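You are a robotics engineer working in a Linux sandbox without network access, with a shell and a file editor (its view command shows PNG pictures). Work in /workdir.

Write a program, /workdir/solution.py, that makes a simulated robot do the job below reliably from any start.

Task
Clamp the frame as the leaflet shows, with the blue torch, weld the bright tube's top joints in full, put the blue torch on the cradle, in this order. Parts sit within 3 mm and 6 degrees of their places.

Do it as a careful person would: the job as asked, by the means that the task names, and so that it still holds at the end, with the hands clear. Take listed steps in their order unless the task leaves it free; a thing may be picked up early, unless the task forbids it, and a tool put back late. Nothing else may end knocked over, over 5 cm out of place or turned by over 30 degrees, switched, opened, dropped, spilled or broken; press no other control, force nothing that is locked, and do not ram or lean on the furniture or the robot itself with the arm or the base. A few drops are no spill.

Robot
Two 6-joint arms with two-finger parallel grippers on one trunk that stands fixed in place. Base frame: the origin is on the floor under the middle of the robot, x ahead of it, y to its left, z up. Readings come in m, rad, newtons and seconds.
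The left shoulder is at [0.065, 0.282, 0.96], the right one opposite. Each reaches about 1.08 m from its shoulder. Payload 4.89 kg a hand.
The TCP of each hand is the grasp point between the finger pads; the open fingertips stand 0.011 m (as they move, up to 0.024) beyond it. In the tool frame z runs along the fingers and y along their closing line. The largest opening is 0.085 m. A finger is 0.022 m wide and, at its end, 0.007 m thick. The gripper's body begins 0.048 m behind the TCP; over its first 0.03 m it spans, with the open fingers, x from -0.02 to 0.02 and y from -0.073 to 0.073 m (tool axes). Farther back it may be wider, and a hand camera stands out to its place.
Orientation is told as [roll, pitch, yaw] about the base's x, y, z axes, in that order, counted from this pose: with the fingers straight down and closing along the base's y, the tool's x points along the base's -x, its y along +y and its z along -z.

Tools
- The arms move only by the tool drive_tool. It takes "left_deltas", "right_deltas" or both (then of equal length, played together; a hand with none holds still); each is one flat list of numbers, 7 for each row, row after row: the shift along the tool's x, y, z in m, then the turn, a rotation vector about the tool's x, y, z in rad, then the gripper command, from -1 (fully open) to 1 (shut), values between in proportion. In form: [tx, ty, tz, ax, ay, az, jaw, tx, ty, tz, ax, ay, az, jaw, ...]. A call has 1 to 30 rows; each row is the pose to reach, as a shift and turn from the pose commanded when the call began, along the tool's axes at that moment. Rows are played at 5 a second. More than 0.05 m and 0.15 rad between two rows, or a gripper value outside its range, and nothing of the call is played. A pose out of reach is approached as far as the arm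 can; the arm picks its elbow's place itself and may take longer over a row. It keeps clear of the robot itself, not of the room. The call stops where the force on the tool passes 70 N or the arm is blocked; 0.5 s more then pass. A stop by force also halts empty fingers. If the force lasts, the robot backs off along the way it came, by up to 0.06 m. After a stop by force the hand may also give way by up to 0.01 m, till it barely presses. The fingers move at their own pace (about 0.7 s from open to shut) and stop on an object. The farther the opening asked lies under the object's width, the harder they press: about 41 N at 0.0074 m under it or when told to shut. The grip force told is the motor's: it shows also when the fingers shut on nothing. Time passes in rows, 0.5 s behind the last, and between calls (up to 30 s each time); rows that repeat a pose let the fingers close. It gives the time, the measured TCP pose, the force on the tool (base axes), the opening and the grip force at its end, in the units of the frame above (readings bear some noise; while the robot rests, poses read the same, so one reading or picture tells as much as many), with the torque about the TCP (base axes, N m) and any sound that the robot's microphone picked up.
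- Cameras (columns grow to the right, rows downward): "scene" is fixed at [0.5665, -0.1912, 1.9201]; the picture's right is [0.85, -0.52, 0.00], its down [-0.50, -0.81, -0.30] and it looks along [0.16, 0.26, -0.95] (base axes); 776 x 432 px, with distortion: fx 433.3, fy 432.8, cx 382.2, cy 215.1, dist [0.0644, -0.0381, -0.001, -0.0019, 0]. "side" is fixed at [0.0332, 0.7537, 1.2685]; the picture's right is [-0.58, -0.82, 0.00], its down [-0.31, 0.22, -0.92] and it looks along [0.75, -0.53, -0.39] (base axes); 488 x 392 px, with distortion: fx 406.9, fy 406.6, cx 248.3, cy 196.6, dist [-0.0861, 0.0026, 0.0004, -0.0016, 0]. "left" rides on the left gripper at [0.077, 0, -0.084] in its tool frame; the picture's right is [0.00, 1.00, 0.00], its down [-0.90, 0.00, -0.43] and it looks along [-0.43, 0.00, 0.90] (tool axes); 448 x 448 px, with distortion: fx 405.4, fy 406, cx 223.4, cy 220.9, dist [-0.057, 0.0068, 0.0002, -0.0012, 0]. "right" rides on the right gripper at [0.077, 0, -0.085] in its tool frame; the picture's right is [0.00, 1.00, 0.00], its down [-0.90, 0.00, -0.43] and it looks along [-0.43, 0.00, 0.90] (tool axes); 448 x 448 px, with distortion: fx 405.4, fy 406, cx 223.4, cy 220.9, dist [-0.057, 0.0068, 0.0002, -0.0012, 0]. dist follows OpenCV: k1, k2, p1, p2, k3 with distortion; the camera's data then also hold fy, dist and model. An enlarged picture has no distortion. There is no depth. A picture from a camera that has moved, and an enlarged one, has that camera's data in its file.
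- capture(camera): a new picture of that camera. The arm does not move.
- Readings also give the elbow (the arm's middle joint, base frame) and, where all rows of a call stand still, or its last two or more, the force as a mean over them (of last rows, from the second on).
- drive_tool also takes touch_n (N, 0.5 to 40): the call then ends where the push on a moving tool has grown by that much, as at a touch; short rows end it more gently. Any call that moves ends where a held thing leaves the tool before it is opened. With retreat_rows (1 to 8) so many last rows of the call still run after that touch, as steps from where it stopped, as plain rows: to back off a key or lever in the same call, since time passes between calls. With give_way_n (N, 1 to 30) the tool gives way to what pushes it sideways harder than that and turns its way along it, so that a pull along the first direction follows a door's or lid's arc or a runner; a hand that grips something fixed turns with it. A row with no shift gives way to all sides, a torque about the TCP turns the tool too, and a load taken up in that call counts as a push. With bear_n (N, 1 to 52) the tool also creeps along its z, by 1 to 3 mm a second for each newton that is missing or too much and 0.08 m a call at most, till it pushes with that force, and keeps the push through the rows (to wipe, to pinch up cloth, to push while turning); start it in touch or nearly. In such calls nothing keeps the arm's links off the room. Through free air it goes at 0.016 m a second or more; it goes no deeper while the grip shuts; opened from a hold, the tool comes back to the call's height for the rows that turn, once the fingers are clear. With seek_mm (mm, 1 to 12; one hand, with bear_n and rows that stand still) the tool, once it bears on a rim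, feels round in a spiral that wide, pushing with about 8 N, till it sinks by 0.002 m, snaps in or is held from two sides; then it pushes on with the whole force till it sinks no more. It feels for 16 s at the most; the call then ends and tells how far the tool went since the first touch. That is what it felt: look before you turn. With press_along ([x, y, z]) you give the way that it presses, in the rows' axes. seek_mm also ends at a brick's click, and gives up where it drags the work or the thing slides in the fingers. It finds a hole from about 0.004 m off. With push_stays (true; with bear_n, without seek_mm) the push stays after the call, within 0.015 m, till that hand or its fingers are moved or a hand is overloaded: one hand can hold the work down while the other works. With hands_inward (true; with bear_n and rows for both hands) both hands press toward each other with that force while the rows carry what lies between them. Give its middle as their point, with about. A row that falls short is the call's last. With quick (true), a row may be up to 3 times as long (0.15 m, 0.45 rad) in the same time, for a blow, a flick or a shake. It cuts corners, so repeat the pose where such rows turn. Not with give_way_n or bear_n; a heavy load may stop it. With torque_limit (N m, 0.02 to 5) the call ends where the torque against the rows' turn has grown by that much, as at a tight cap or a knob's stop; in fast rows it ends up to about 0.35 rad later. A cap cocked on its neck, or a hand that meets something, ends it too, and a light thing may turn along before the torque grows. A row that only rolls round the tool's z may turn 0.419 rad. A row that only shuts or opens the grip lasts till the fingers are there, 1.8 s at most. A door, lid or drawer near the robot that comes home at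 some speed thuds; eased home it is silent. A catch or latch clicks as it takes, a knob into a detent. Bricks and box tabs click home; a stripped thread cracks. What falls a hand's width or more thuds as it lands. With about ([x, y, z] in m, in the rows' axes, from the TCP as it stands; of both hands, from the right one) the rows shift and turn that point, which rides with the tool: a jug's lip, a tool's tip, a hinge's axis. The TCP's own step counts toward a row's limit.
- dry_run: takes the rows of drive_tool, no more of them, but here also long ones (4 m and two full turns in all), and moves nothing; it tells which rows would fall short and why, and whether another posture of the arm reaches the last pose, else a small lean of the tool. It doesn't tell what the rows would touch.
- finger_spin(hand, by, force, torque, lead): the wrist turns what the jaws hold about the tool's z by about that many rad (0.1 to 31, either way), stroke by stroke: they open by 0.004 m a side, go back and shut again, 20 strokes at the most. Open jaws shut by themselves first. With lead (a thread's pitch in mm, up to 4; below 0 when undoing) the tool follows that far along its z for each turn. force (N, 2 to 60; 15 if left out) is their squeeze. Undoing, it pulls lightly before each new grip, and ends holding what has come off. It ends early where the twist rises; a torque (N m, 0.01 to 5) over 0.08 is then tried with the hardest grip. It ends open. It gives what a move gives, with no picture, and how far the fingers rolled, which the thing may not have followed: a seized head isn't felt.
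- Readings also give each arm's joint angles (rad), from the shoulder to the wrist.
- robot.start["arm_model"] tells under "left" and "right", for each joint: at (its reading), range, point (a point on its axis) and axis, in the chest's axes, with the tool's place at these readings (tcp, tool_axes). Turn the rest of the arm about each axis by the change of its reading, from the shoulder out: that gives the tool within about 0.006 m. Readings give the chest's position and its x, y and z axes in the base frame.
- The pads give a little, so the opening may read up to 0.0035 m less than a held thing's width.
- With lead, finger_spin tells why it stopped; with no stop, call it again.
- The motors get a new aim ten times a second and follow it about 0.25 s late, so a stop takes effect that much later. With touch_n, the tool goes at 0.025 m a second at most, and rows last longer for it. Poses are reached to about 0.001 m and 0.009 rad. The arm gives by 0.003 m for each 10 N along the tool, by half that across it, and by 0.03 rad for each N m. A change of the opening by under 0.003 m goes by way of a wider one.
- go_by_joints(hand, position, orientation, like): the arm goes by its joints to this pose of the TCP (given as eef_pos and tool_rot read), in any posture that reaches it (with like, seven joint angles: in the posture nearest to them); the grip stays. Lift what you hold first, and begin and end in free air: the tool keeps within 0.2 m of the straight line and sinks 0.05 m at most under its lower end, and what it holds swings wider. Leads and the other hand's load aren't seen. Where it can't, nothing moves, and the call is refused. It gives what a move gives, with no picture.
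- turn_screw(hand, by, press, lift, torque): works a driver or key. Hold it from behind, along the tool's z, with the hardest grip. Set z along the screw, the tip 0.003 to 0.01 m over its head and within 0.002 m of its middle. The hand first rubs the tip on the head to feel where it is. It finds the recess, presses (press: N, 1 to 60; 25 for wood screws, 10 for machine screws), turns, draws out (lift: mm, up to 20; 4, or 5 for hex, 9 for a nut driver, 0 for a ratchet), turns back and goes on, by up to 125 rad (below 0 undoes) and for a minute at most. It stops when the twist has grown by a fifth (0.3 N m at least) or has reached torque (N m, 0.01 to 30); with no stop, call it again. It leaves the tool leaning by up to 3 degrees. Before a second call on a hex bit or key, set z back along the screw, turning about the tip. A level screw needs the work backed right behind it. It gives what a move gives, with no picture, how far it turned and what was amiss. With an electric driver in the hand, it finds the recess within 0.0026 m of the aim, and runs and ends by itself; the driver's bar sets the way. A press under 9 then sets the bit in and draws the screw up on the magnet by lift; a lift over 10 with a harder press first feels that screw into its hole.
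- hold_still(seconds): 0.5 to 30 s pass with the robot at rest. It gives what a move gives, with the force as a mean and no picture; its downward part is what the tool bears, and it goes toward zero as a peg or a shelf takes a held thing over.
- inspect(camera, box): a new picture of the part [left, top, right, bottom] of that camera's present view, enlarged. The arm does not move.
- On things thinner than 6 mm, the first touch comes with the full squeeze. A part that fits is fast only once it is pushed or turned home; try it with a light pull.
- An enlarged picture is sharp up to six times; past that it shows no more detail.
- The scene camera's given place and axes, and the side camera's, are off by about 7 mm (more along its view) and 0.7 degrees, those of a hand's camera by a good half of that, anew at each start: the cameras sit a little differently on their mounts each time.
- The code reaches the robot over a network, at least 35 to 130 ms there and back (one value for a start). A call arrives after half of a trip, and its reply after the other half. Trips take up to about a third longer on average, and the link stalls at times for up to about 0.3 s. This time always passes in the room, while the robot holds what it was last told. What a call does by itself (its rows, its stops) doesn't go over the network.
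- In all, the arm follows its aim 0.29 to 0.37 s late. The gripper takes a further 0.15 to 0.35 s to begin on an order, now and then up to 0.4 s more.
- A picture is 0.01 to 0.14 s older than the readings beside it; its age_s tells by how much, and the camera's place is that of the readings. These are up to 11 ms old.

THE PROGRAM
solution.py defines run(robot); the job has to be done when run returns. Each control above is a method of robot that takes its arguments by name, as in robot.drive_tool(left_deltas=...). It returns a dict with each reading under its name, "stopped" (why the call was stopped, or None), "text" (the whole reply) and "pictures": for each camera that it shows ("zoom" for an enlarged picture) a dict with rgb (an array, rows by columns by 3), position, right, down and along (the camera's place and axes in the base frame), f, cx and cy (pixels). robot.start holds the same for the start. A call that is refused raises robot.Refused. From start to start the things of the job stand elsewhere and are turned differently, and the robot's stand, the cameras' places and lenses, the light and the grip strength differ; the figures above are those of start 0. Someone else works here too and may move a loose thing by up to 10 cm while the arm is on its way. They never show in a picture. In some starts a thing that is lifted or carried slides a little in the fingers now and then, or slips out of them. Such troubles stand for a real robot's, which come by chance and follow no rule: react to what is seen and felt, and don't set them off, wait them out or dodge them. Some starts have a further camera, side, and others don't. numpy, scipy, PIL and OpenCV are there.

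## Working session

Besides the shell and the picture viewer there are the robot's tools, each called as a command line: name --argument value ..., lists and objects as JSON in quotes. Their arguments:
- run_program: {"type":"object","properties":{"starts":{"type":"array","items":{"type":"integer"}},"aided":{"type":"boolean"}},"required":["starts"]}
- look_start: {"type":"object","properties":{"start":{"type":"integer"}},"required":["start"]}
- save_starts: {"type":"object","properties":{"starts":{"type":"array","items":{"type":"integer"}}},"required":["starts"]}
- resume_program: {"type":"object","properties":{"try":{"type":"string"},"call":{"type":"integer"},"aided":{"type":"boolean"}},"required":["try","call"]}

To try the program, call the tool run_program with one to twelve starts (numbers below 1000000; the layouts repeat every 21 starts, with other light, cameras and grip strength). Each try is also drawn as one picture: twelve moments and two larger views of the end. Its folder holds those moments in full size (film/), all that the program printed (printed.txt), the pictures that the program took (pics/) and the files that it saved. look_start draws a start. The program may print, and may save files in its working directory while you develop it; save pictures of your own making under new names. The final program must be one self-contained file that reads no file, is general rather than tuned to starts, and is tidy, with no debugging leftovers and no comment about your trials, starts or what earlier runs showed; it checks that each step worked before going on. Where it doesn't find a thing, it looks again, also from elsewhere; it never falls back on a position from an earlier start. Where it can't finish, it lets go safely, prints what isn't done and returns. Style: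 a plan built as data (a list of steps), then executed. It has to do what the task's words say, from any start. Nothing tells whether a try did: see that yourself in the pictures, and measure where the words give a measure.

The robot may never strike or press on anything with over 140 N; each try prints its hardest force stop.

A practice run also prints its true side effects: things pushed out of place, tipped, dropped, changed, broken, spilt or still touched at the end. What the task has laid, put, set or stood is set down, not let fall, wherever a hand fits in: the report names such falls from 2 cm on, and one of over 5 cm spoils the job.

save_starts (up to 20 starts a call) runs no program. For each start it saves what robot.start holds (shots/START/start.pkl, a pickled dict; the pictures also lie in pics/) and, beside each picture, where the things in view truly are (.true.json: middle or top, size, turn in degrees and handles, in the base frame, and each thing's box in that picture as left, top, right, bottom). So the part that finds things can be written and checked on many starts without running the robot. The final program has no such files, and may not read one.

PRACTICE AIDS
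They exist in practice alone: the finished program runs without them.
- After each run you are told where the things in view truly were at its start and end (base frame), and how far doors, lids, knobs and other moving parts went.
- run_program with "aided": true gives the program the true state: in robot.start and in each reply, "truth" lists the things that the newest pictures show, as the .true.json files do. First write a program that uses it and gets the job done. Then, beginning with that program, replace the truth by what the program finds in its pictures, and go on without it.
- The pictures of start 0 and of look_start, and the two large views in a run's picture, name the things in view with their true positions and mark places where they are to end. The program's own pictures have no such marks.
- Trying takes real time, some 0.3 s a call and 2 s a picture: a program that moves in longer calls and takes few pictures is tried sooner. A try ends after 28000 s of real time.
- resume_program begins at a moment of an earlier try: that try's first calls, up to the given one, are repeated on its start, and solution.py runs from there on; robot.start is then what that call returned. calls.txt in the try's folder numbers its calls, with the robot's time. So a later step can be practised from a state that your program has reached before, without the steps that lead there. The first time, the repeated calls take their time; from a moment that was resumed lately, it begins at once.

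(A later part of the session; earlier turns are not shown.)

View /workdir/m1.png

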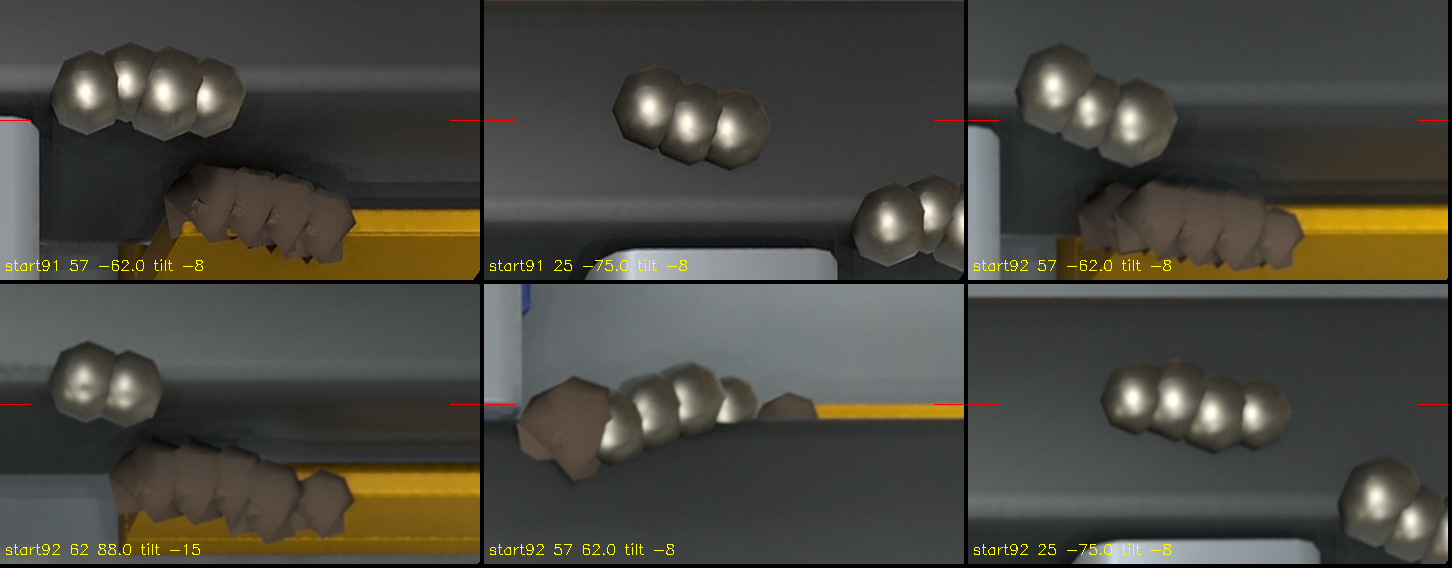

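```bash
cd /workdir && cat build.sh && wc -l src/* && cat src/p3_plan.py src/p8b_weld.py src/p99_plan.py
```

```text
#!/bin/bash
# usage: build.sh            -> final program (trace lines stripped)
#        build.sh files...   -> dev program
cd /workdir
if [ $# -eq 0 ]; then cat src/p[0-9]*_*.py | grep -vE '^ *trace\(' > solution.py; else cat src/p[0-9]*_*.py "$@" > solution.py; fi
python3 -c "import solution"
   236 src/p1_geom.py
   172 src/p2_things.py
   502 src/p3_plan.py
   465 src/p4_vision.py
   116 src/p5_robot.py
    79 src/p6_move.py
   210 src/p7_survey.py
   207 src/p8_fit.py
    48 src/p8a_clamp.py
   204 src/p8b_weld.py
    47 src/p99_plan.py
  2286 total


# ---------------------------------------------------------------------------------------- planning

REACH, ROLL_LIMIT, MAX_LEAN = 810.0, 172.0, 62.0
WITHIN_REACH = shift(850, 0, 770)       # about where work on the table stands; the search for it begins there
PICK_PLAYS, RELEASE_PLAY = (16.0, 9.0, 6.0), 6.0      # by how much the fingers stand wider than a part
HOVER, PUSH_GAP, REGRASP_COST = 32.0, 13.0, 2.5
STANDOFF, AIMING_HEIGHT = 12.5, 42.0      # of the nozzle over a joint

# Attitudes of a hand, and of the nozzle over a joint with their costs.
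OUTLOOKS = np.array([turn("z", toward) @ turn("y", lean) @ turn("z", yaw - toward) @ turn("x", 180)
                     for lean, toward in [(0, 0), *itertools.product((15, 30, 45, 60), range(0, 360, 30))]
                     for yaw in range(0, 360, 30)])
STANCES = sorted(((abs(yaw - 90) / 30 + abs(tilt) / 8 + abs(roll) / 5,
                   turn("z", yaw) @ turn("y", tilt) @ turn("x", roll))
                  for yaw in range(15, 121, 15)
                  for tilt, roll in ((0, 0), (-8, 0), (8, 0), (-15, 0), (15, 0), (0, -10), (0, 10))),
                 key=lambda option: option[0])


class Posture:
    """Where an arm's joints stand for tool poses, with the elbow up."""

    def __init__(self, hand, shoulder, tools):
        self.side, self.shoulder, self.fingers = SIDE[hand], shoulder, tools[..., :3, 2]
        self.wrist = tools[..., :3, 3] - 242 * self.fingers
        out = self.wrist - shoulder
        offset = np.arcsin(134 / np.maximum(norm(out[..., :2], axis=-1), 135))
        heading = np.arctan2(out[..., 1], out[..., 0]) + self.side * offset
        self.across = np.stack([-np.sin(heading), np.cos(heading), 0 * heading], axis=-1)
        self.neutral = unit(cross(self.across, self.fingers))
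        self.knuckle = self.wrist + 100 * self.neutral
        self.forearm_end = self.knuckle + self.side * 134 * self.across
        self.stretch = norm(self.forearm_end - shoulder, axis=-1)
        self.roll = np.degrees(np.arctan2(-(self.neutral * tools[..., :3, 1]).sum(-1),
                                          (self.neutral * tools[..., :3, 0]).sum(-1)))

    def possible(self, spare=0.0):
        folded = self.side * (self.fingers * self.across).sum(-1)
        return ((self.stretch < REACH - spare) & (self.stretch > 280) & (np.abs(self.roll) < ROLL_LIMIT - spare / 2)
                & (folded > -0.93) & (folded < 0.79 - spare / 500))

    def boxes(self):
        length = np.minimum(self.stretch, 816)[..., None]
        way = unit(self.forearm_end - self.shoulder)
        along = (425 ** 2 - 392 ** 2 + length ** 2) / (2 * length)
        elbow = self.shoulder + along * way + np.sqrt(425 ** 2 - along ** 2) * cross(way, self.across)
        inner = -self.side * 138 * self.across
        return np.stack([rod(self.shoulder + inner, elbow + inner, 60, 60), rod(elbow, self.forearm_end, 50, 50),
                         rod(self.forearm_end, self.knuckle, 43, 25), rod(self.knuckle, self.wrist, 43, 25),
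                         rod(self.forearm_end, self.knuckle, 27, 55), rod(self.knuckle, self.wrist, 27, 55)], axis=-3)


@dataclass(eq=False)
class Part:
    kind: Kind
    pose: np.ndarray
    doubt: float = 0.0

    @property
    def centre(self):
        return apply(self.pose, self.kind.shape.middle)

    def boxes(self):
        return self.pose @ grown(self.kind.boxes, self.doubt)

    def corners(self):
        return apply(self.pose @ grown(self.kind.outer, -2), CORNERS)


@dataclass
class Transfer:
    """One hand's way of taking a part from where it lies to a target."""
    cost: float
    hand: str
    grasp: np.ndarray
    width: float
    opening: float
    lying: np.ndarray
    source: np.ndarray
    target: np.ndarray
    final: bool = True


class Cell:
    """What is known of the work place, and the planning of moves in it."""

    def __init__(self, shoulders):
        self.shoulders = shoulders
        self.bench = WITHIN_REACH       # till the plate is found
        self.leaflet = np.zeros((0, 4, 4))
        self.levers = {1: LEVER_OPEN, -1: LEVER_OPEN}
        self.loose, self.fitted = [], []
        self.cradle = None
        self.joint_offset = 0.0     # along the bench's y

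    def posture(self, hand, tools):
        return Posture(hand, self.shoulders[hand], np.asarray(tools))

    def clamps(self):
        return self.bench @ np.concatenate([clamp_boxes(side, lean) for side, lean in self.levers.items()])

    def cradle_boxes(self):
        return CRADLE[:0] if self.cradle is None else self.cradle @ CRADLE

    def obstacles(self, but=None):
        boxes = [self.bench @ np.array([TABLE, PLATE, RACK, *FITTINGS, *BACKDROP, *TORCH_LEAD]), self.clamps(),
                 self.leaflet, self.cradle_boxes()]
        return np.concatenate(boxes + [part.boxes() for part in self.loose + self.fitted if part is not but])

    def room(self, hand, tools, boxes, obstacles, spare=0.0):
        """Clearance of boxes that ride on the tool, and of the arm; minus infinity where out of reach."""
        tools = np.asarray(tools)
        room = np.full(len(tools), -np.inf)
        reached = self.posture(hand, tools).possible(spare)
        if reached.any():
            room[reached] = np.minimum(clearance(tools[reached, None] @ boxes, obstacles),
                                       clearance(self.posture(hand, tools[reached]).boxes(), obstacles))
        return room

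    # Free moves. A state is a position, the fingers' direction and the wrist's roll.

    def state(self, hand, tool):
        return np.r_[tool[:3, 3], tool[:3, 2], self.posture(hand, tool).roll]

    def tools_at(self, hand, states):
        places, fingers, roll = states[..., :3], unit(states[..., 3:6]), np.radians(states[..., 6:])
        neutral = self.posture(hand, frame(places, fingers, (1, 0.01, 0.02))).neutral
        return frame(places, fingers, np.cos(roll) * neutral + np.sin(roll) * cross(fingers, neutral))

    def pulled_in(self, hand, states):
        """The states, moved toward the shoulder till they are within reach."""
        states = states.copy()
        for _ in range(2):
            beyond = np.maximum(self.posture(hand, self.tools_at(hand, states)).stretch - REACH + 5, 0)
            states[..., :2] += 1.1 * beyond[..., None] * unit(self.shoulders[hand][:2] - states[..., :2])
        return states

    def leg(self, hand, start, end, step):
        """Tool poses after one state, up to another, at most a step and a matching turn apart."""
        probes = self.tools_at(hand, np.linspace(start, end, 13))
        turning = 12 * np.degrees(norm(np.diff(probes[:, :3, :3], axis=0), axis=(1, 2)).max() / np.sqrt(2))
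        count = int(np.ceil(max(norm(end[:3] - start[:3]), 6 * turning, 1) / step))
        return self.tools_at(hand, np.linspace(start, end, count + 1)[1:])

    def route(self, hand, start, goal, boxes, obstacles, load=None):
        """States along a free way between two tool poses, or None. A load is kept low and over the table."""
        first, last = self.state(hand, start), self.state(hand, goal)
        ends = self.room(hand, [start, goal], boxes, obstacles, -5)
        if ends[1] < 0:
            return None
        swerves = [(0, 0)] + [(r * np.cos(a), r * np.sin(a)) for r in (70, 150) for a in np.arange(8) * np.pi / 4]
        ways = [np.linspace(first, last, 5)]
        for rise, swerve, bend in itertools.product((0, 30, 60, 100, 150, 220), swerves, (0.5, 0.0, 1.0)):
            way = np.array([first, first, first + bend * (last - first), last, last])
            way[2, :2] = (first + last)[:2] / 2 + swerve
            way[1:4, 2] = max(first[2], last[2]) + rise
            ways.append(way)
        ways = np.array(ways)
        ways[1:, 1:4] = self.pulled_in(hand, ways[1:, 1:4])
        effort = norm(np.diff(ways[..., :3], axis=1), axis=2).sum(1) + (load is not None) * 2 * ways[..., 2].max(1)
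        ways = ways[np.argsort(effort.round(), kind="stable")]

        def free(tools, margin):
            flat = tools.reshape(-1, 4, 4)
            good = self.room(hand, flat, boxes, obstacles, -5) >= np.min(
                [np.minimum(max(room, 1) - 1.5 + np.maximum(norm(flat[:, :3, 3] - end[:3], axis=1) - 40, 0) / 4, margin)
                 for room, end in zip(ends, (first, last))], axis=0)
            if load is not None:
                depth = (inv(self.bench) @ np.array([start, *flat]) @ load)[:, 0, 3]
                good &= depth[1:] > min(TABLE_FRONT + 30, depth[0] - 2)
            return good.reshape(tools.shape[:-2])

        for margin, some in itertools.product((12, 4), np.split(ways, [4, 24, 64, 128, 216])):
            for leg, share in itertools.product((3, 0, 1, 2), ((1.0, 0.5), (0.25, 0.75))):
                probes = some[:, leg, None] + np.array(share)[:, None] * np.diff(some, axis=1)[:, leg, None]
                some = some[free(self.tools_at(hand, probes), margin).all(1)] if len(some) else some
            for way in some:
                bends = norm(np.diff(way, 2, axis=0), axis=1) > 1e-6
                way = way[np.r_[True, bends & (norm(np.diff(way[:-1], axis=0), axis=1) > 1e-6), True]]
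                if all(free(self.leg(hand, a, b, 14), margin).all() for a, b in zip(way, way[1:])):
                    return way
        return None

    def way_out(self, hand, tool, boxes, obstacles, or_stay=False):
        """Tool poses that lead in straight lines to a place with room around and above it, or None."""
        back = -tool[:3, 2]
        ways = [[0 * UP]] * or_stay
        ways += [[length * way] for length in (45, 80, 130) for way in (UP, back, unit(back + UP))]
        for length, angle in itertools.product((45, 90, 140), np.radians(np.arange(0, 360, 30))):
            aside = length * np.array([np.cos(angle), np.sin(angle), 0])
            ways += [[aside, aside + 45 * UP], [aside]]
        needed = min(4, self.room(hand, [tool], boxes, obstacles, -5)[0] - 0.3)
        ends = np.array([shift(*way[-1]) @ tool for way in ways])
        rooms = self.room(hand, ends, boxes, obstacles)
        for wanted in (12, 6):
            for way, end in itertools.compress(zip(ways, ends), rooms > wanted):
                stops = [tool] + [shift(*offset) @ tool for offset in way if offset.any()]
                poses = [pose for a, b in zip(stops, stops[1:]) for pose in straight(a, b, 6)]
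                state = self.state(hand, end)
                column = self.leg(hand, state, self.pulled_in(hand, state + (0, 0, 150, 0, 0, 0, 0)), 14)
                if (self.room(hand, [end, *poses], boxes, obstacles, -5).min() >= needed
                        and self.room(hand, column, boxes, obstacles, -5).min() > wanted - 1):
                    return stops[1:]
        return None

    # Grasps.

    def ease(self, hand, tools):
        """The cost of tool poses by lean and stretch; infinite where they, or a place above, are out of reach."""
        lean = np.degrees(np.arccos(np.clip(-tools[..., 2, 2], -1, 1)))
        above = self.posture(hand, shift(z=HOVER) @ tools)
        reached = above.possible(4) & self.posture(hand, tools).possible(4) & (lean <= MAX_LEAN)
        return np.where(reached, (lean / 40) ** 2 + np.maximum(above.stretch - REACH + 45, 0) / 50, np.inf)

    def grasp_costs(self, hand, part, pose, plays, among=True):
        """For each of the kind's grasps with the part at a pose: its cost, and the opening that has room."""
        kind, obstacles = part.kind, self.obstacles(but=part)
        tools = pose @ kind.grasps
        ease = np.where(among, self.ease(hand, tools), np.inf)
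        costs, openings = np.full(len(tools), np.inf), np.zeros(len(tools))
        for width, (rank, play) in itertools.product(np.unique(kind.widths), enumerate(plays)):
            tried = np.nonzero((kind.widths == width) & (ease + 0.8 * rank < costs))[0]
            wide = width + min(play, width + 5)
            room = self.room(hand, tools[tried], hand_boxes(width, wide), obstacles)
            total = np.where(room > 1.2, ease[tried] + 0.3 * np.maximum(4 - room, 0) + 0.8 * rank, np.inf)
            openings[tried] = np.where(total < costs[tried], wide, openings[tried])
            costs[tried] = np.minimum(total, costs[tried])
        return costs, openings

    def transfers(self, part, pose, targets, skews):
        """All ways to take a part from a pose to one of the targets, the best first."""
        kind, found = part.kind, []
        for hand, target in itertools.product(HANDS, targets):
            place = kind.costs + self.grasp_costs(hand, part, target, [RELEASE_PLAY])[0]
            for skew in skews:
                source, costs = kind.rocked(pose, skew), place + kind.skew_costs(skew)
                pick, openings = self.grasp_costs(hand, part, source, PICK_PLAYS[:1 if skew else 3], np.isfinite(costs))
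                rolls = self.posture(hand, np.array([source, target])[:, None] @ kind.grasps).roll
                costs += pick + np.abs(rolls[1] - rolls[0]) / 400
                found += [Transfer(costs[k], hand, kind.grasps[k], kind.widths[k], openings[k], pose, source, target)
                          for k in np.nonzero(np.isfinite(costs))[0]]
        return sorted(found, key=lambda transfer: transfer.cost)

    def pick_ways(self, part, transfer):
        """The way in to a grasp and the way out with the part, or None; out of a tight slot it comes straight up."""
        obstacles, tool = self.obstacles(but=part), transfer.source @ transfer.grasp
        held = np.concatenate([hand_boxes(transfer.width), inv(transfer.grasp) @ part.kind.boxes])
        around = np.concatenate([obstacles, transfer.lying @ part.kind.boxes])
        lifts = np.array([shift(z=times * part.kind.entry) @ tool for times in range(4)])
        rooms = self.room(transfer.hand, lifts, held, obstacles[1:])
        lifted = next((lifts[k] for k in (1, 2, 3) if rooms[k] > 0.5 and rooms[:k].min() > rooms[0] - 0.5), None)
        if lifted is None or self.room(transfer.hand, [tool], hand_boxes(transfer.opening), around)[0] < 1:
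            return None
        way_in = self.way_out(transfer.hand, tool, hand_boxes(transfer.opening), around)
        way_out = way_in and self.way_out(transfer.hand, lifted, held, obstacles)
        return way_out and (way_in[::-1], [lifted] + way_out)

    def place_way(self, hand, tool, held, obstacles, least):
        """The way in to the hover over a place where a held part is to be put, or None."""
< truncated lines 281-488 >
...sture(hand, tools[0]).boxes()])
                presses, costs = self.presses(OTHER[hand], torches[:1], np.concatenate([obstacles, holder]))
                reached = self.posture(OTHER[hand], torches[:, None] @ presses).possible(10).all(0)
                costs += np.where(reached, extra, np.inf)
                best = min(best, (costs.min(), stance, presses[costs.argmin()]), key=lambda option: option[0])
        return best

    def torch_transfer(self, torch):
        """The best way to take the torch so that both joints can be welded, or None."""
        options, sources = [], {skew: TORCH.rocked(torch.pose, skew) for skew in SQUARE + SLIGHT}
        for hand in HANDS:
            costs = np.array([self.grasp_costs(hand, torch, source, PICK_PLAYS[:1])[0] + 2 * TORCH.skew_costs(skew)
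                              + TORCH.costs for skew, source in sources.items()])
            best_sources = np.array([*sources.values()])[costs.argmin(0)]
            for grasp, width, cost, source in zip(TORCH.grasps, TORCH.widths, costs.min(0), best_sources):
                for side in (-1, 1):
                    cost += self.weld_way(hand, inv(grasp), side, torch)[0] if cost < np.inf else 0
                if cost < np.inf:
                    opening = width + PICK_PLAYS[0]
                    options.append(Transfer(cost, hand, grasp, width, opening, torch.pose, source, source))
        options.sort(key=lambda option: option.cost)
        return next((transfer for transfer in options if self.pick_ways(torch, transfer)), None)

    def viewpoints(self, hand, mount, points, distances, boxes, obstacles, blockers):
        """Tool poses from which the hand's camera has the points in its middle, and a cost for each."""
        target = points.mean(0)
        cameras = np.tile(OUTLOOKS @ mount, (len(distances), 1, 1))
        tools, ranges = np.tile(OUTLOOKS, (len(distances), 1, 1)), np.repeat(distances, len(OUTLOOKS))
        tools[:, :3, 3] = target - ranges[:, None] * cameras[:, :3, 2] - cameras[:, :3, 3]
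        free = self.room(hand, tools, boxes, obstacles, 8) > 15
        tools, ranges = tools[free], ranges[free]
        covered = np.array([hidden(eye, points, blockers).mean() for eye in (tools @ mount)[:, :3, 3]])
        rolls = self.posture(hand, tools).roll
        return tools, 8 * covered + 2 * (1 + tools[:, 2, 2]) + (rolls / 200) ** 2 + ranges / 150


# ------------------------------------------------------------------------------------------ welding

TRAVEL_STEP = 1.24      # the nozzle's way in a row of 0.2 s
RUN_IN, RUN_OUT = 2.2, 3.8      # how far the arc goes before and after a bare stretch
CLEAR, TOUCHING, PRESSED = 25.0, -3.0, -15.0        # heights of the fingertips' aim over the trigger
CLICK_DELAY = 0.4       # in rows, from the fingertips' touch to the click
GIVE = 5.3      # by how much the torch yields to a finger that clicks it
BEAD_PLAYS = (0.0, 1.2, 1.2)        # how far the bead may stay off the seam after each pass; more would overheat it


class Welder(Clamper):
    """Works the torch: one hand holds it and the other clicks its trigger."""

    def __init__(self, robot):
        super().__init__(robot)
        self.passes = {1: 0, -1: 0}     # for each joint

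    def holder(self):
        return next((hand for hand in HANDS if self.loads[hand]), None)

    def burning(self):
        return self.arms.clicks % 2 == 1

    def find_joints(self):
        """See where the tube lies along its length, in which it has some play between the beams."""
        tube = next(part for part in self.cell.fitted if part.kind is TUBE)
        self.park(*HANDS)
        for close in (False, True):
            views = self.close_views(tube, "left") if close else [self.view("scene", tube.corners(), 25)]
            slack = (1.5, 1, 0.5, 1, 1, 1)
            found = fit(views, TUBE.shape, tube.pose, self.blockers(tube), slack, tube.pose, (2, 1.5, 1, 0.8))
            trace("  joints", round(found.support, 2), untwist(inv(tube.pose) @ found.pose), found.spread)
            if found.support > 0.5 and apart(found.pose, tube.pose)[0] < 3.5:
                self.cell.joint_offset = 0.8 * (inv(self.cell.bench) @ found.pose)[1, 3]
                return
        raise Setback("the tube is not seen in its saddles")

    def loose_torch(self):
        self.survey()
        torch = next((part for part in self.cell.loose if part.kind is TORCH), None)
        if torch is None:
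            raise Setback("the torch is not in sight")
        self.examine(torch)
        return torch

    def take_torch(self):
        """Lift the torch off its cradle; from here on each click switches it."""
        if not self.holder():
            torch = self.loose_torch()
            self.arms.clicks = 0
            if apart(torch.pose, self.cell.cradle)[0] < 6:
                self.cell.cradle = torch.pose
            self.lift_torch(torch)

    def lift_torch(self, torch):
        transfer = self.cell.torch_transfer(torch)
        if transfer is None:
            raise Setback("no hand can take the torch")
        trace("  torch transfer", transfer.hand, transfer.cost, untwist(transfer.grasp), untwist(inv(transfer.lying) @ transfer.source))
        self.pick(torch, transfer)

    def held_torch(self):
        """The hand that holds the torch, switched off; a torch that lies loose is taken up first."""
        if not self.holder():
            self.lift_torch(self.loose_torch())
        hand = self.holder()
        if self.burning():
            self.switch_off(hand, self.take_aim(hand, -1)[1])
        return hand

    def weld(self, side):
        """Weld a joint, and then whatever stretch of it the pictures show to be bare."""
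        hand = self.held_torch()
        bare, brown = self.see_joint(hand, side) if self.passes[side] else ([(-JOINT_HALF, JOINT_HALF)], False)
        while bare and self.passes[side] < len(BEAD_PLAYS):
            self.lay_bead(hand, side, bare[0][0] - RUN_IN, bare[0][1] + RUN_OUT)
            bare, brown = self.see_joint(hand, side)
        if bare or brown:
            print(f"Not done: a sound weld; part of this joint looks {'bare' if bare else 'dull brown'}")

    def take_aim(self, hand, side):
        """Hold the torch over a joint, measure its nozzle and bring the other hand over the trigger.

        Tells the nozzle's stance, the pressing hand's pose on the torch and how the torch looks from its own hand.
        """
        cell, other, load = self.cell, OTHER[hand], self.loads[hand]
        for measured in (False, True):
            _, stance, press = cell.weld_way(hand, load.pose, side)
            if stance is None:
                self.hang_up(hand)
                raise Setback("the joint is out of reach as the torch is held")
            self.park(other)
            torch = cell.torch_over(side, stance, -JOINT_HALF, AIMING_HEIGHT)
            self.travel(hand, torch @ inv(load.pose))
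            if not measured:
                look = self.measure_nozzle(hand)
        self.arms.grip(other, 0)
        self.travel(other, torch @ shift(z=CLEAR) @ press)
        return stance, press, look

    def measure_nozzle(self, hand):
        other, load = OTHER[hand], self.loads[hand]
        look = self.view(hand)
        self.measure_load(hand, True)
        tool = self.arms.tool(hand)
        nozzle = apply(tool @ load.pose, NOZZLE_CORNERS)
        views = [self.view(other, nozzle, 12)]
        if self.vantage(other, nozzle, (190, 240, 300), views):
            views.append(self.view(other, nozzle, 12))
        slack = (1.5, 0.7, 1.5, 0.5, 0.7, 0.5)
        found = fit([look, *views], TORCH.shape, tool @ load.pose, self.blockers(), slack, tool, (2, 1.5, 1, 0.8))
        trace("  nozzle", len(views), round(found.support, 2), untwist(inv(tool @ load.pose @ NOZZLE) @ found.pose @ NOZZLE))
        if found.support < 0.5:
            raise Setback("the nozzle is not seen clearly")
        load.pose = inv(tool) @ found.pose
        return look

    def both_rows(self, hand, press, torches, fingers):
        """Rows for the two hands from the torch's poses and the fingertips' heights over its trigger."""
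        torches = [torch @ shift(z=GIVE * (finger <= PRESSED)) for torch, finger in zip(torches, fingers)]
        return {hand: [torch @ inv(self.loads[hand].pose) for torch in torches],
                OTHER[hand]: [torch @ shift(z=finger) @ press for torch, finger in zip(torches, fingers)]}

    def poise(self, hand, side, x):
        """Bring the nozzle down over a place on a joint; should the torch slide on the way, take aim anew."""
        cell, arms, load = self.cell, self.arms, self.loads[hand]
        for tolerance in (2.0, 3.0, 5.0):
            stance, press, look = self.take_aim(hand, side)
            low = cell.torch_over(side, stance, x, STANDOFF)
            descent = straight(cell.torch_over(side, stance, -JOINT_HALF, AIMING_HEIGHT), low, 6) + [low]
            arms.drive(self.both_rows(hand, press, descent, [CLEAR] * len(descent)))
            slid = slide_in_pads(look, self.view(hand), TORCH.shape, arms.tool(hand), load.pose)
            trace("  slid", untwist(inv(load.pose @ NOZZLE) @ slid @ load.pose @ NOZZLE))
            if apart(load.pose @ NOZZLE, slid @ load.pose @ NOZZLE)[0] < tolerance:
                return stance, press
            arms.drive(self.both_rows(hand, press, descent[::-1], [CLEAR] * len(descent)))
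        raise Setback("the torch keeps sliding in the fingers")

    def lay_bead(self, hand, side, start, end):
        """Click the torch on, travel from start to end along a joint, click it off and lift it, all in one call."""
        cell, arms = self.cell, self.arms
        count = max(round((end - start) / TRAVEL_STEP), 5)
        places = (start + end) / 2 + (np.arange(count + 6) - count / 2 - CLICK_DELAY) * TRAVEL_STEP
        heights = STANDOFF + np.r_[np.zeros(count + 4), 10, AIMING_HEIGHT - STANDOFF]
        stance, press = self.poise(hand, side, places[0])
        torches = [cell.torch_over(side, stance, *place) for place in zip(places, heights)]
        click = [TOUCHING, PRESSED, PRESSED, TOUCHING]
        arms.drive(self.both_rows(hand, press, torches[:1] * 6, np.linspace(CLEAR, TOUCHING, 6)))
        trace("  start", untwist(inv(torches[0] @ NOZZLE) @ arms.tool(hand) @ self.loads[hand].pose @ NOZZLE), untwist(stance), arms.force(OTHER[hand]))
        self.passes[side] += 1
        arms.drive(self.both_rows(hand, press, torches[1:], (click + [2] * (count - 4) + click + [6, CLEAR])[1:]))
        trace("  passed", arms.clicks, self.view(hand).number)
        self.switch_off(hand, press)

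    def switch_off(self, hand, press):
        for depth in (PRESSED, PRESSED - 4, PRESSED - 8):
            if self.burning():
                torch = self.arms.aims[hand] @ self.loads[hand].pose
                fingers = [10, TOUCHING, depth, depth, TOUCHING, 10, CLEAR]
                self.arms.drive(self.both_rows(hand, press, [torch] * len(fingers), fingers))
        if self.burning():
            raise Setback("the torch does not click off")

    def see_joint(self, hand, side):
        """Draw the torch back, and judge the bead on a joint through the other hand's camera."""
        other, joint = OTHER[hand], self.cell.joint(side)
        self.park(other)
        back = -unit((self.arms.aims[hand] @ self.loads[hand].pose)[:3, 0] * (1, 1, 0))
        any(self.try_travel(hand, shift(*80 * back + rise * UP) @ self.arms.aims[hand]) for rise in (20, 60, 100))
        points, views = apply(joint, list(itertools.product((-14, 14), (-5, 5), (0.5,)))), []
        while len(views) < 3 and self.vantage(other, points, (200, 250, 300), views):
            views.append(self.view(other, points, 14))
            if views[-1].shows(points, self.limb(hand)).all():
                trace("  bead", side, judge_bead(views[-1], joint, BEAD_PLAYS[self.passes[side] - 1]), views[-1].number)
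                return judge_bead(views[-1], joint, BEAD_PLAYS[self.passes[side] - 1])
        raise Setback("no camera gets to see the joint")

    def hang_up(self, hand):
        """Lay the torch on its cradle and let go of it."""
        cell, load = self.cell, self.loads[hand]
        self.park(OTHER[hand])
        for target in (TORCH.rocked(cell.cradle, skew) for skew in SQUARE + SLIGHT):
            if self.hover(hand, target):
                return self.put(hand, target, True)
        raise Setback("the cradle is out of reach as the torch is held")

    def put_torch_back(self):
        for _ in range(3):
            if self.holder() or self.burning():
                self.hang_up(self.held_torch())
            torch = self.loose_torch()
            trace("  torch on cradle", untwist(inv(self.cell.cradle) @ torch.pose))
            if np.all(np.less(apart(torch.pose, self.cell.cradle), (4, 6))):
                self.park(*HANDS)
                return
            self.lift_torch(torch)
        raise Setback("the torch does not get to its place")

    def let_go(self):
        if self.holder():
            self.hang_up(self.held_torch())
        self.park(*HANDS)


# -------------------------------------------------------------------------------------------- plan

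LOADING = [
    ("seat the far left nest", Fitter.seat, NEST, shift(75, 75)),
    ("seat the far right nest", Fitter.seat, NEST, shift(75, -75)),
    ("seat the near left nest", Fitter.seat, NEST, shift(-75, 75) @ turn("z", 180)),
    ("seat the near right nest", Fitter.seat, NEST, shift(-75, -75) @ turn("z", 180)),
    ("lay the right beam in its nests", Fitter.seat, BEAM, shift(0, -75, 18.5)),
    ("lay the left beam in its nests", Fitter.seat, BEAM, shift(0, 75, 18.5)),
    ("lay the bright tube in its saddles", Fitter.seat, TUBE, shift(TUBE_X, 0, 18.5) @ turn("z", 90)),
]
PLAN = [
    ("find the fixture", Surveyor.find_fixture),
    *LOADING,
    ("check the frame", Fitter.check_frame, [step[2:] for step in LOADING]),
    ("shut the right clamp", Clamper.clamp, -1),
    ("shut the left clamp", Clamper.clamp, 1),
    ("find the joints", Welder.find_joints),
    ("take the torch", Welder.take_torch),
    ("weld the left joint", Welder.weld, 1),
    ("weld the right joint", Welder.weld, -1),
    ("lay the torch on its cradle", Welder.put_torch_back),
]
ATTEMPTS = 6


def carry_out(job, title, action, *arguments):
    """Try a step till it works; tells whether it did."""
    for _ in range(ATTEMPTS):
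        try:
            job.free_hands()
            action(job, *arguments)
            return True
        except (Setback, job.arms.robot.Refused) as setback:
            print(f"{title}: {setback}")
    return False


def run(robot):
    job = Welder(robot)
    for number, step in enumerate(PLAN):
        if not carry_out(job, *step):
            carry_out(job, "let go", Welder.let_go)
            print("Not done: " + "; ".join(title for title, *_ in PLAN[number:]))
            return
```

```bash
cd /workdir && sed -n 278,470p src/p3_plan.py
```

```text
        failed = []
        for transfer in self.transfers(part, pose, targets, skews):
            tools = np.array([transfer.source, transfer.target]) @ transfer.grasp
            if any(hand == transfer.hand and np.abs(tools - other)[:, :3, :3].max() < 0.1
                   and np.abs(tools - other).max() < 7 for hand, other in failed):
                continue
            if self.feasible(part, transfer):
                return transfer
            failed.append((transfer.hand, tools))
            if len(failed) == 10:
                break
        return None

    def resting_places(self, part, rest):
        """Free poses on the table or amid the plate in which a part can be put down, and the room around them."""
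        spots = [(-14, 0, 0)] + [(x, y, TABLE_Z) for x in range(-150, 101, 50) for y in range(-480, 521, 40)]
        poses = np.array([shift(*spot) @ turn("z", yaw) @ rest for spot in spots for yaw in range(0, 360, 30)])
        boxes = poses[:, None] @ part.kind.outer[None]
        front = (boxes[:, :, 0, 3] - np.abs(boxes[:, :, 0, :3]).sum(-1)).min(1)
        others = self.obstacles(but=part)[2:]
        overhead = np.concatenate([shift(z=height) @ boxes for height in (70, 110)], axis=1)
        room = np.minimum(clearance(self.bench @ boxes, others, 45), clearance(self.bench @ overhead, others, 80) - 35)
        room = np.where(poses[:, 2, 3] > 0, room, np.minimum(room, clearance(boxes, PLATE[None], 45)))
        keep = (room > 12) & (front > TABLE_FRONT + 30)
        return self.bench @ poses[keep], room[keep]

    def least_costs(self, part, places, ends, plays):
        """For each place a low estimate of the cost of a transfer between it and one of the ends."""
        kind, least = part.kind, np.full(len(places), np.inf)
        for hand, (end, extra) in itertools.product(HANDS, ends):
            costs = kind.costs + extra
            costs += self.grasp_costs(hand, part, end, plays, np.isfinite(costs))[0]
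            grasps = np.argsort(costs)[:min(100, np.isfinite(costs).sum())]
            if len(grasps):
                eases = self.ease(hand, places[:, None] @ kind.grasps[grasps])
                least = np.minimum(least, (costs[grasps] + eases).min(1))
        return least

    def effort(self, part, goal):
        """A rough cost of taking a part to a goal, to rank the parts of a kind; one that lies on it comes first."""
        distance = norm(part.pose[:3, 3] - goal[:3, 3])
        goals = np.array([goal @ symmetry for symmetry in part.kind.symmetries])
        sources = [(part.pose @ s, 0) for s in part.kind.symmetries if (part.pose @ s)[2, 2] > 0.7]
        direct = self.least_costs(part, goals, sources, PICK_PLAYS)
        return 0 if distance < part.kind.shape.radius + 20 else min(direct.min(), 8) + distance / 200

    def next_transfer(self, part, pose, goal):
        """The best move of a part: to its goal, or else to a place from which it gets there more easily."""
        kind, pose = part.kind, part.kind.upright(pose)
        goals = [goal @ s for s in kind.symmetries if s[2, 2] > 0.9]
        best = self.best_transfer(part, pose, goals) or self.best_transfer(part, pose, goals, SLIGHT)
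        limit = best.cost - REGRASP_COST if best else np.inf
        for (rank, rest), skews in itertools.product(enumerate(kind.rests), (SQUARE, SLIGHT + STEEP)):
            if limit < (0.5 if skews is SQUARE else 3) or (rank and best):
                continue
            places, room = self.resting_places(part, rest)
            sources = [(kind.rocked(pose, skew), kind.skew_costs(skew)) for skew in skews]
            costs = self.least_costs(part, places, sources, PICK_PLAYS[:3 if skews is SQUARE else 1])
            if rank == 0:
                costs += self.least_costs(part, places, [(end, 0) for end in goals], [RELEASE_PLAY])
            detour = norm(places[:, :3, 3] - pose[:3, 3], axis=1) + norm(places[:, :3, 3] - goal[:3, 3], axis=1)
            order = np.argsort(costs + detour / 300 - room / 45)
            for place in places[order[costs[order] < limit][:16:2]]:
                step = self.best_transfer(part, pose, [place], skews)
                onward = step and rank == 0 and self.best_transfer(part, place, goals)
                if (onward and step.cost + onward.cost < limit) or (step and rank):
                    best, step.final = step, False
                    limit = step.cost + (onward.cost if onward else 0)
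                    break
        return best

    # Slides, for a part that no hand can lift where it lies. A track is a series of motions of the part.

    def tracks(self, part, pose):
        """Free tracks over the table; first the short ones that end with room around the part and in easy reach."""
        kind, others = part.kind, self.obstacles(but=part)[1:]
        flattest = pose[:3, np.abs(pose[2, :3]).argmin()]
        headings = np.arctan2(flattest[1], flattest[0]) + np.radians(np.arange(0, 360, 30))
        moves = np.array([(distance * np.cos(heading), distance * np.sin(heading), 0, 0, 0, yaw)
                          for distance in range(15, 121, 15) for heading in headings for yaw in (0, 30, -30, 60, -60)])
        centre = shift(*part.centre)
        stages = moves[:, None] * np.linspace(0.1, 1, 10)[:, None]
        tracks = centre @ twist(stages.reshape(-1, 6)).reshape(-1, 10, 4, 4) @ inv(centre)
        boxes, ends = shift(z=1.5) @ tracks @ pose @ grown(kind.outer, -0.5), tracks[:, -1] @ pose
        front = ((inv(self.bench) @ ends)[:, 0] @ kind.outer @ np.c_[CORNERS, np.ones(8)].T).min(1)
        reach = np.min([self.ease(hand, ends[:, None] @ kind.grasps[::3]).min(1) for hand in HANDS], axis=0)
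        room = clearance(boxes[:, -1:], others, 30)
        costs = reach + norm(moves[:, :2], axis=1) / 100 + np.abs(moves[:, 5]) / 60 - room / 10
        tightest = min(clearance((pose @ kind.outer)[None, None], others)[0], 0)
        costs[(clearance(boxes, others) < tightest) | (front < TABLE_FRONT + 15)] = np.inf
        return tracks[np.argsort(costs)[:np.isfinite(costs).sum()]]

    def loose_holds(self, part, pose):
        """Pinches at any skew, as (hand, opening, tool pose), the best first."""
        kind, found = part.kind, []
        askew = [(skew, 0) for skew in SQUARE + SLIGHT + STEEP] + [(0, yaw) for yaw in (10, -10, 20, -20)]
        for hand, (skew, yaw) in itertools.product(HANDS, askew):
            source = kind.rocked(pose, skew) @ turn("z", yaw)
            costs, openings = self.grasp_costs(hand, part, source, PICK_PLAYS[:1 if skew or yaw else 3])
            costs += kind.costs / 3 + abs(skew + yaw) / 15
            found += [(costs[k], hand, openings[k], source @ kind.grasps[k])
                      for k in np.argsort(costs)[:min(4, np.isfinite(costs).sum())]]
        return [hold for _, *hold in sorted(found, key=lambda option: option[0])]

    def pushes(self, part, pose, track):
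        """Shut fingertips behind a part, as (hand, opening, tool pose), where a track runs along one of its axes."""
        outer, way = pose @ part.kind.outer, unit(track[-1, :3, 3])
        if track[-1, 0, 0] < 0.999 or np.abs(way @ unit(outer[:3, :3].T * (1, 1, 0.3)).T).max() < 0.98:
            return []
        behind = part.centre - (np.abs(way @ outer[:3, :3]).sum() + 11 + PUSH_GAP) * way
        return [(hand, 0, frame(behind, np.sin(lean) * way - np.cos(lean) * UP, flip * way) @ shift(z=-fingertip(0)))
                for lean in np.radians([0, 12, -12, 25, -25, 40]) for hand in HANDS for flip in (1, -1)]

    def slide(self, part, goal):
        """How to drag or push a part to where it can be lifted: hand, opening, way in, tool poses and its end pose."""
        pose, obstacles = part.kind.upright(part.pose), self.obstacles(but=part)
        around, holds, vain = np.concatenate([obstacles, pose @ part.kind.boxes]), self.loose_holds(part, pose), 0
        for track in self.tracks(part, pose):
            end = track[-1] @ pose
            for hand, opening, tool in holds + self.pushes(part, pose, track):
                boxes = hand_boxes(opening)
                tools = track @ shift(*(0 if opening else PUSH_GAP) * unit(track[-1, :3, 3])) @ tool
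                if min(self.room(hand, tools, boxes, obstacles).min(), self.room(hand, [tool], boxes, around)[0]) < 1:
                    continue
                if not any(np.isfinite(self.grasp_costs(taker, part, end, PICK_PLAYS[:1])[0]).any() for taker in HANDS):
                    break
                way_in = self.way_out(hand, tool, boxes, around)
                if way_in and self.next_transfer(part, end, goal):
                    return hand, opening, way_in[::-1] + [tool], list(tools), end
                vain += 1
                if way_in:
                    break
            if vain > 12:
                break
        return None

    def lever_way(self, side):
        """A hand, its grasp of a lever and its way in, such that the lever's whole swing is free; or None."""
        lean, boxes, options = self.levers[side], hand_boxes(LEVER_OPENING), []
        for hand in HANDS:
            costs = 3 * np.abs(LEVER_GRASPS[:, 0, 1]) + 2 * (SIDE[hand] != side)
            for passing in np.linspace(LEVER_SHUT - 2, lean, 7):
                self.levers[side] = passing
                tools = self.bench @ lever_pose(side, passing) @ LEVER_GRASPS
                room = self.room(hand, tools, boxes, self.obstacles(), 10)
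                rolls = self.posture(hand, tools).roll
                costs += np.where(room > 3, 1 + tools[:, 2, 2] + np.abs(rolls) / 900 - room / 50, np.inf)
            options += [(costs[k], hand, LEVER_GRASPS[k], tools[k]) for k in np.nonzero(np.isfinite(costs))[0]]
        for _, hand, grasp, tool in sorted(options, key=lambda option: option[0]):
            way = self.way_out(hand, tool, boxes, self.obstacles())
            if way:
                return hand, grasp, way[::-1] + [tool]
        return None

    def joint(self, side):
        """The middle of one of the tube's top joints, with x along it."""
        return self.bench @ shift(TUBE_X, side * JOINT_Y + self.joint_offset, TOP_FACE_Z)

    def torch_over(self, side, stance, x, height):
        """The torch's pose with its nozzle at a height over a joint, x along it from its middle.

        Toward the ends the way bends onto the beam, so that the wire stays on metal past the tube's edges.
        """
        aside = np.interp(abs(x), (10, 15), (0, side * 2.2 - self.joint_offset))
        return self.joint(side) @ shift(x, aside) @ stance @ shift(z=height) @ inv(WIRE)

    def presses(self, hand, torches, obstacles):
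        """Tool poses, in the torch's frame, with the shut fingertips on the trigger; and their costs."""
        tools = inv(torches[0]) @ OUTLOOKS
        tools = tools[tools[:, 2, 2] < -0.6]
        corners = np.array([(x, y, fingertip(0)) for x in (-11, 11) for y in (-7, 7)])
        tips = corners @ tools[:, :3, :3].transpose(0, 2, 1)
        lowest = tips[..., 2].min(1, keepdims=True)
        weights = np.exp((lowest - tips[..., 2]) / 3)[..., None]
        tools[:, :3, 3] = TRIGGER - np.c_[(weights * tips[..., :2]).sum(1) / weights.sum(1), lowest]
        boxes = hand_boxes(0)
        room = np.min([self.room(hand, torch @ shift(z=height) @ tools, boxes, obstacles, 10)
                       for torch in torches for height in (-6, 25)], axis=0)
        free = (room > 8) & (clearance(shift(z=-5.5) @ tools[:, None] @ boxes, TORCH.boxes[[0, 2, 3]]) > 1)
        costs = 3 * (1 + tools[:, 2, 2]) - room / 8 + (self.posture(hand, torches[0] @ tools).roll / 200) ** 2
        return tools, np.where(free, costs, np.inf)

    def weld_way(self, hand, load, side, but=None):
        """For a hand with the torch in it: a cost, how the nozzle stands over a joint and how the other hand clicks."""
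        boxes, obstacles = np.concatenate([hand_boxes(TORCH.widths[0]), load @ TORCH.boxes]), self.obstacles(but)
        best = (np.inf, None, None)
        for extra, stance in STANCES:
            torches = np.array([self.torch_over(side, stance, x, height)
                                for x in (-18, 18) for height in (STANDOFF, AIMING_HEIGHT)])
            tools = torches @ inv(load)
            if extra - 2 < best[0] and self.room(hand, tools, boxes, obstacles, 10).min() > 5:
                holder = np.concatenate([tools[0] @ boxes[:HAND_BOXES], self.posture(hand, tools[0]).boxes()])
                presses, costs = self.presses(OTHER[hand], torches[:1], np.concatenate([obstacles, holder]))
```

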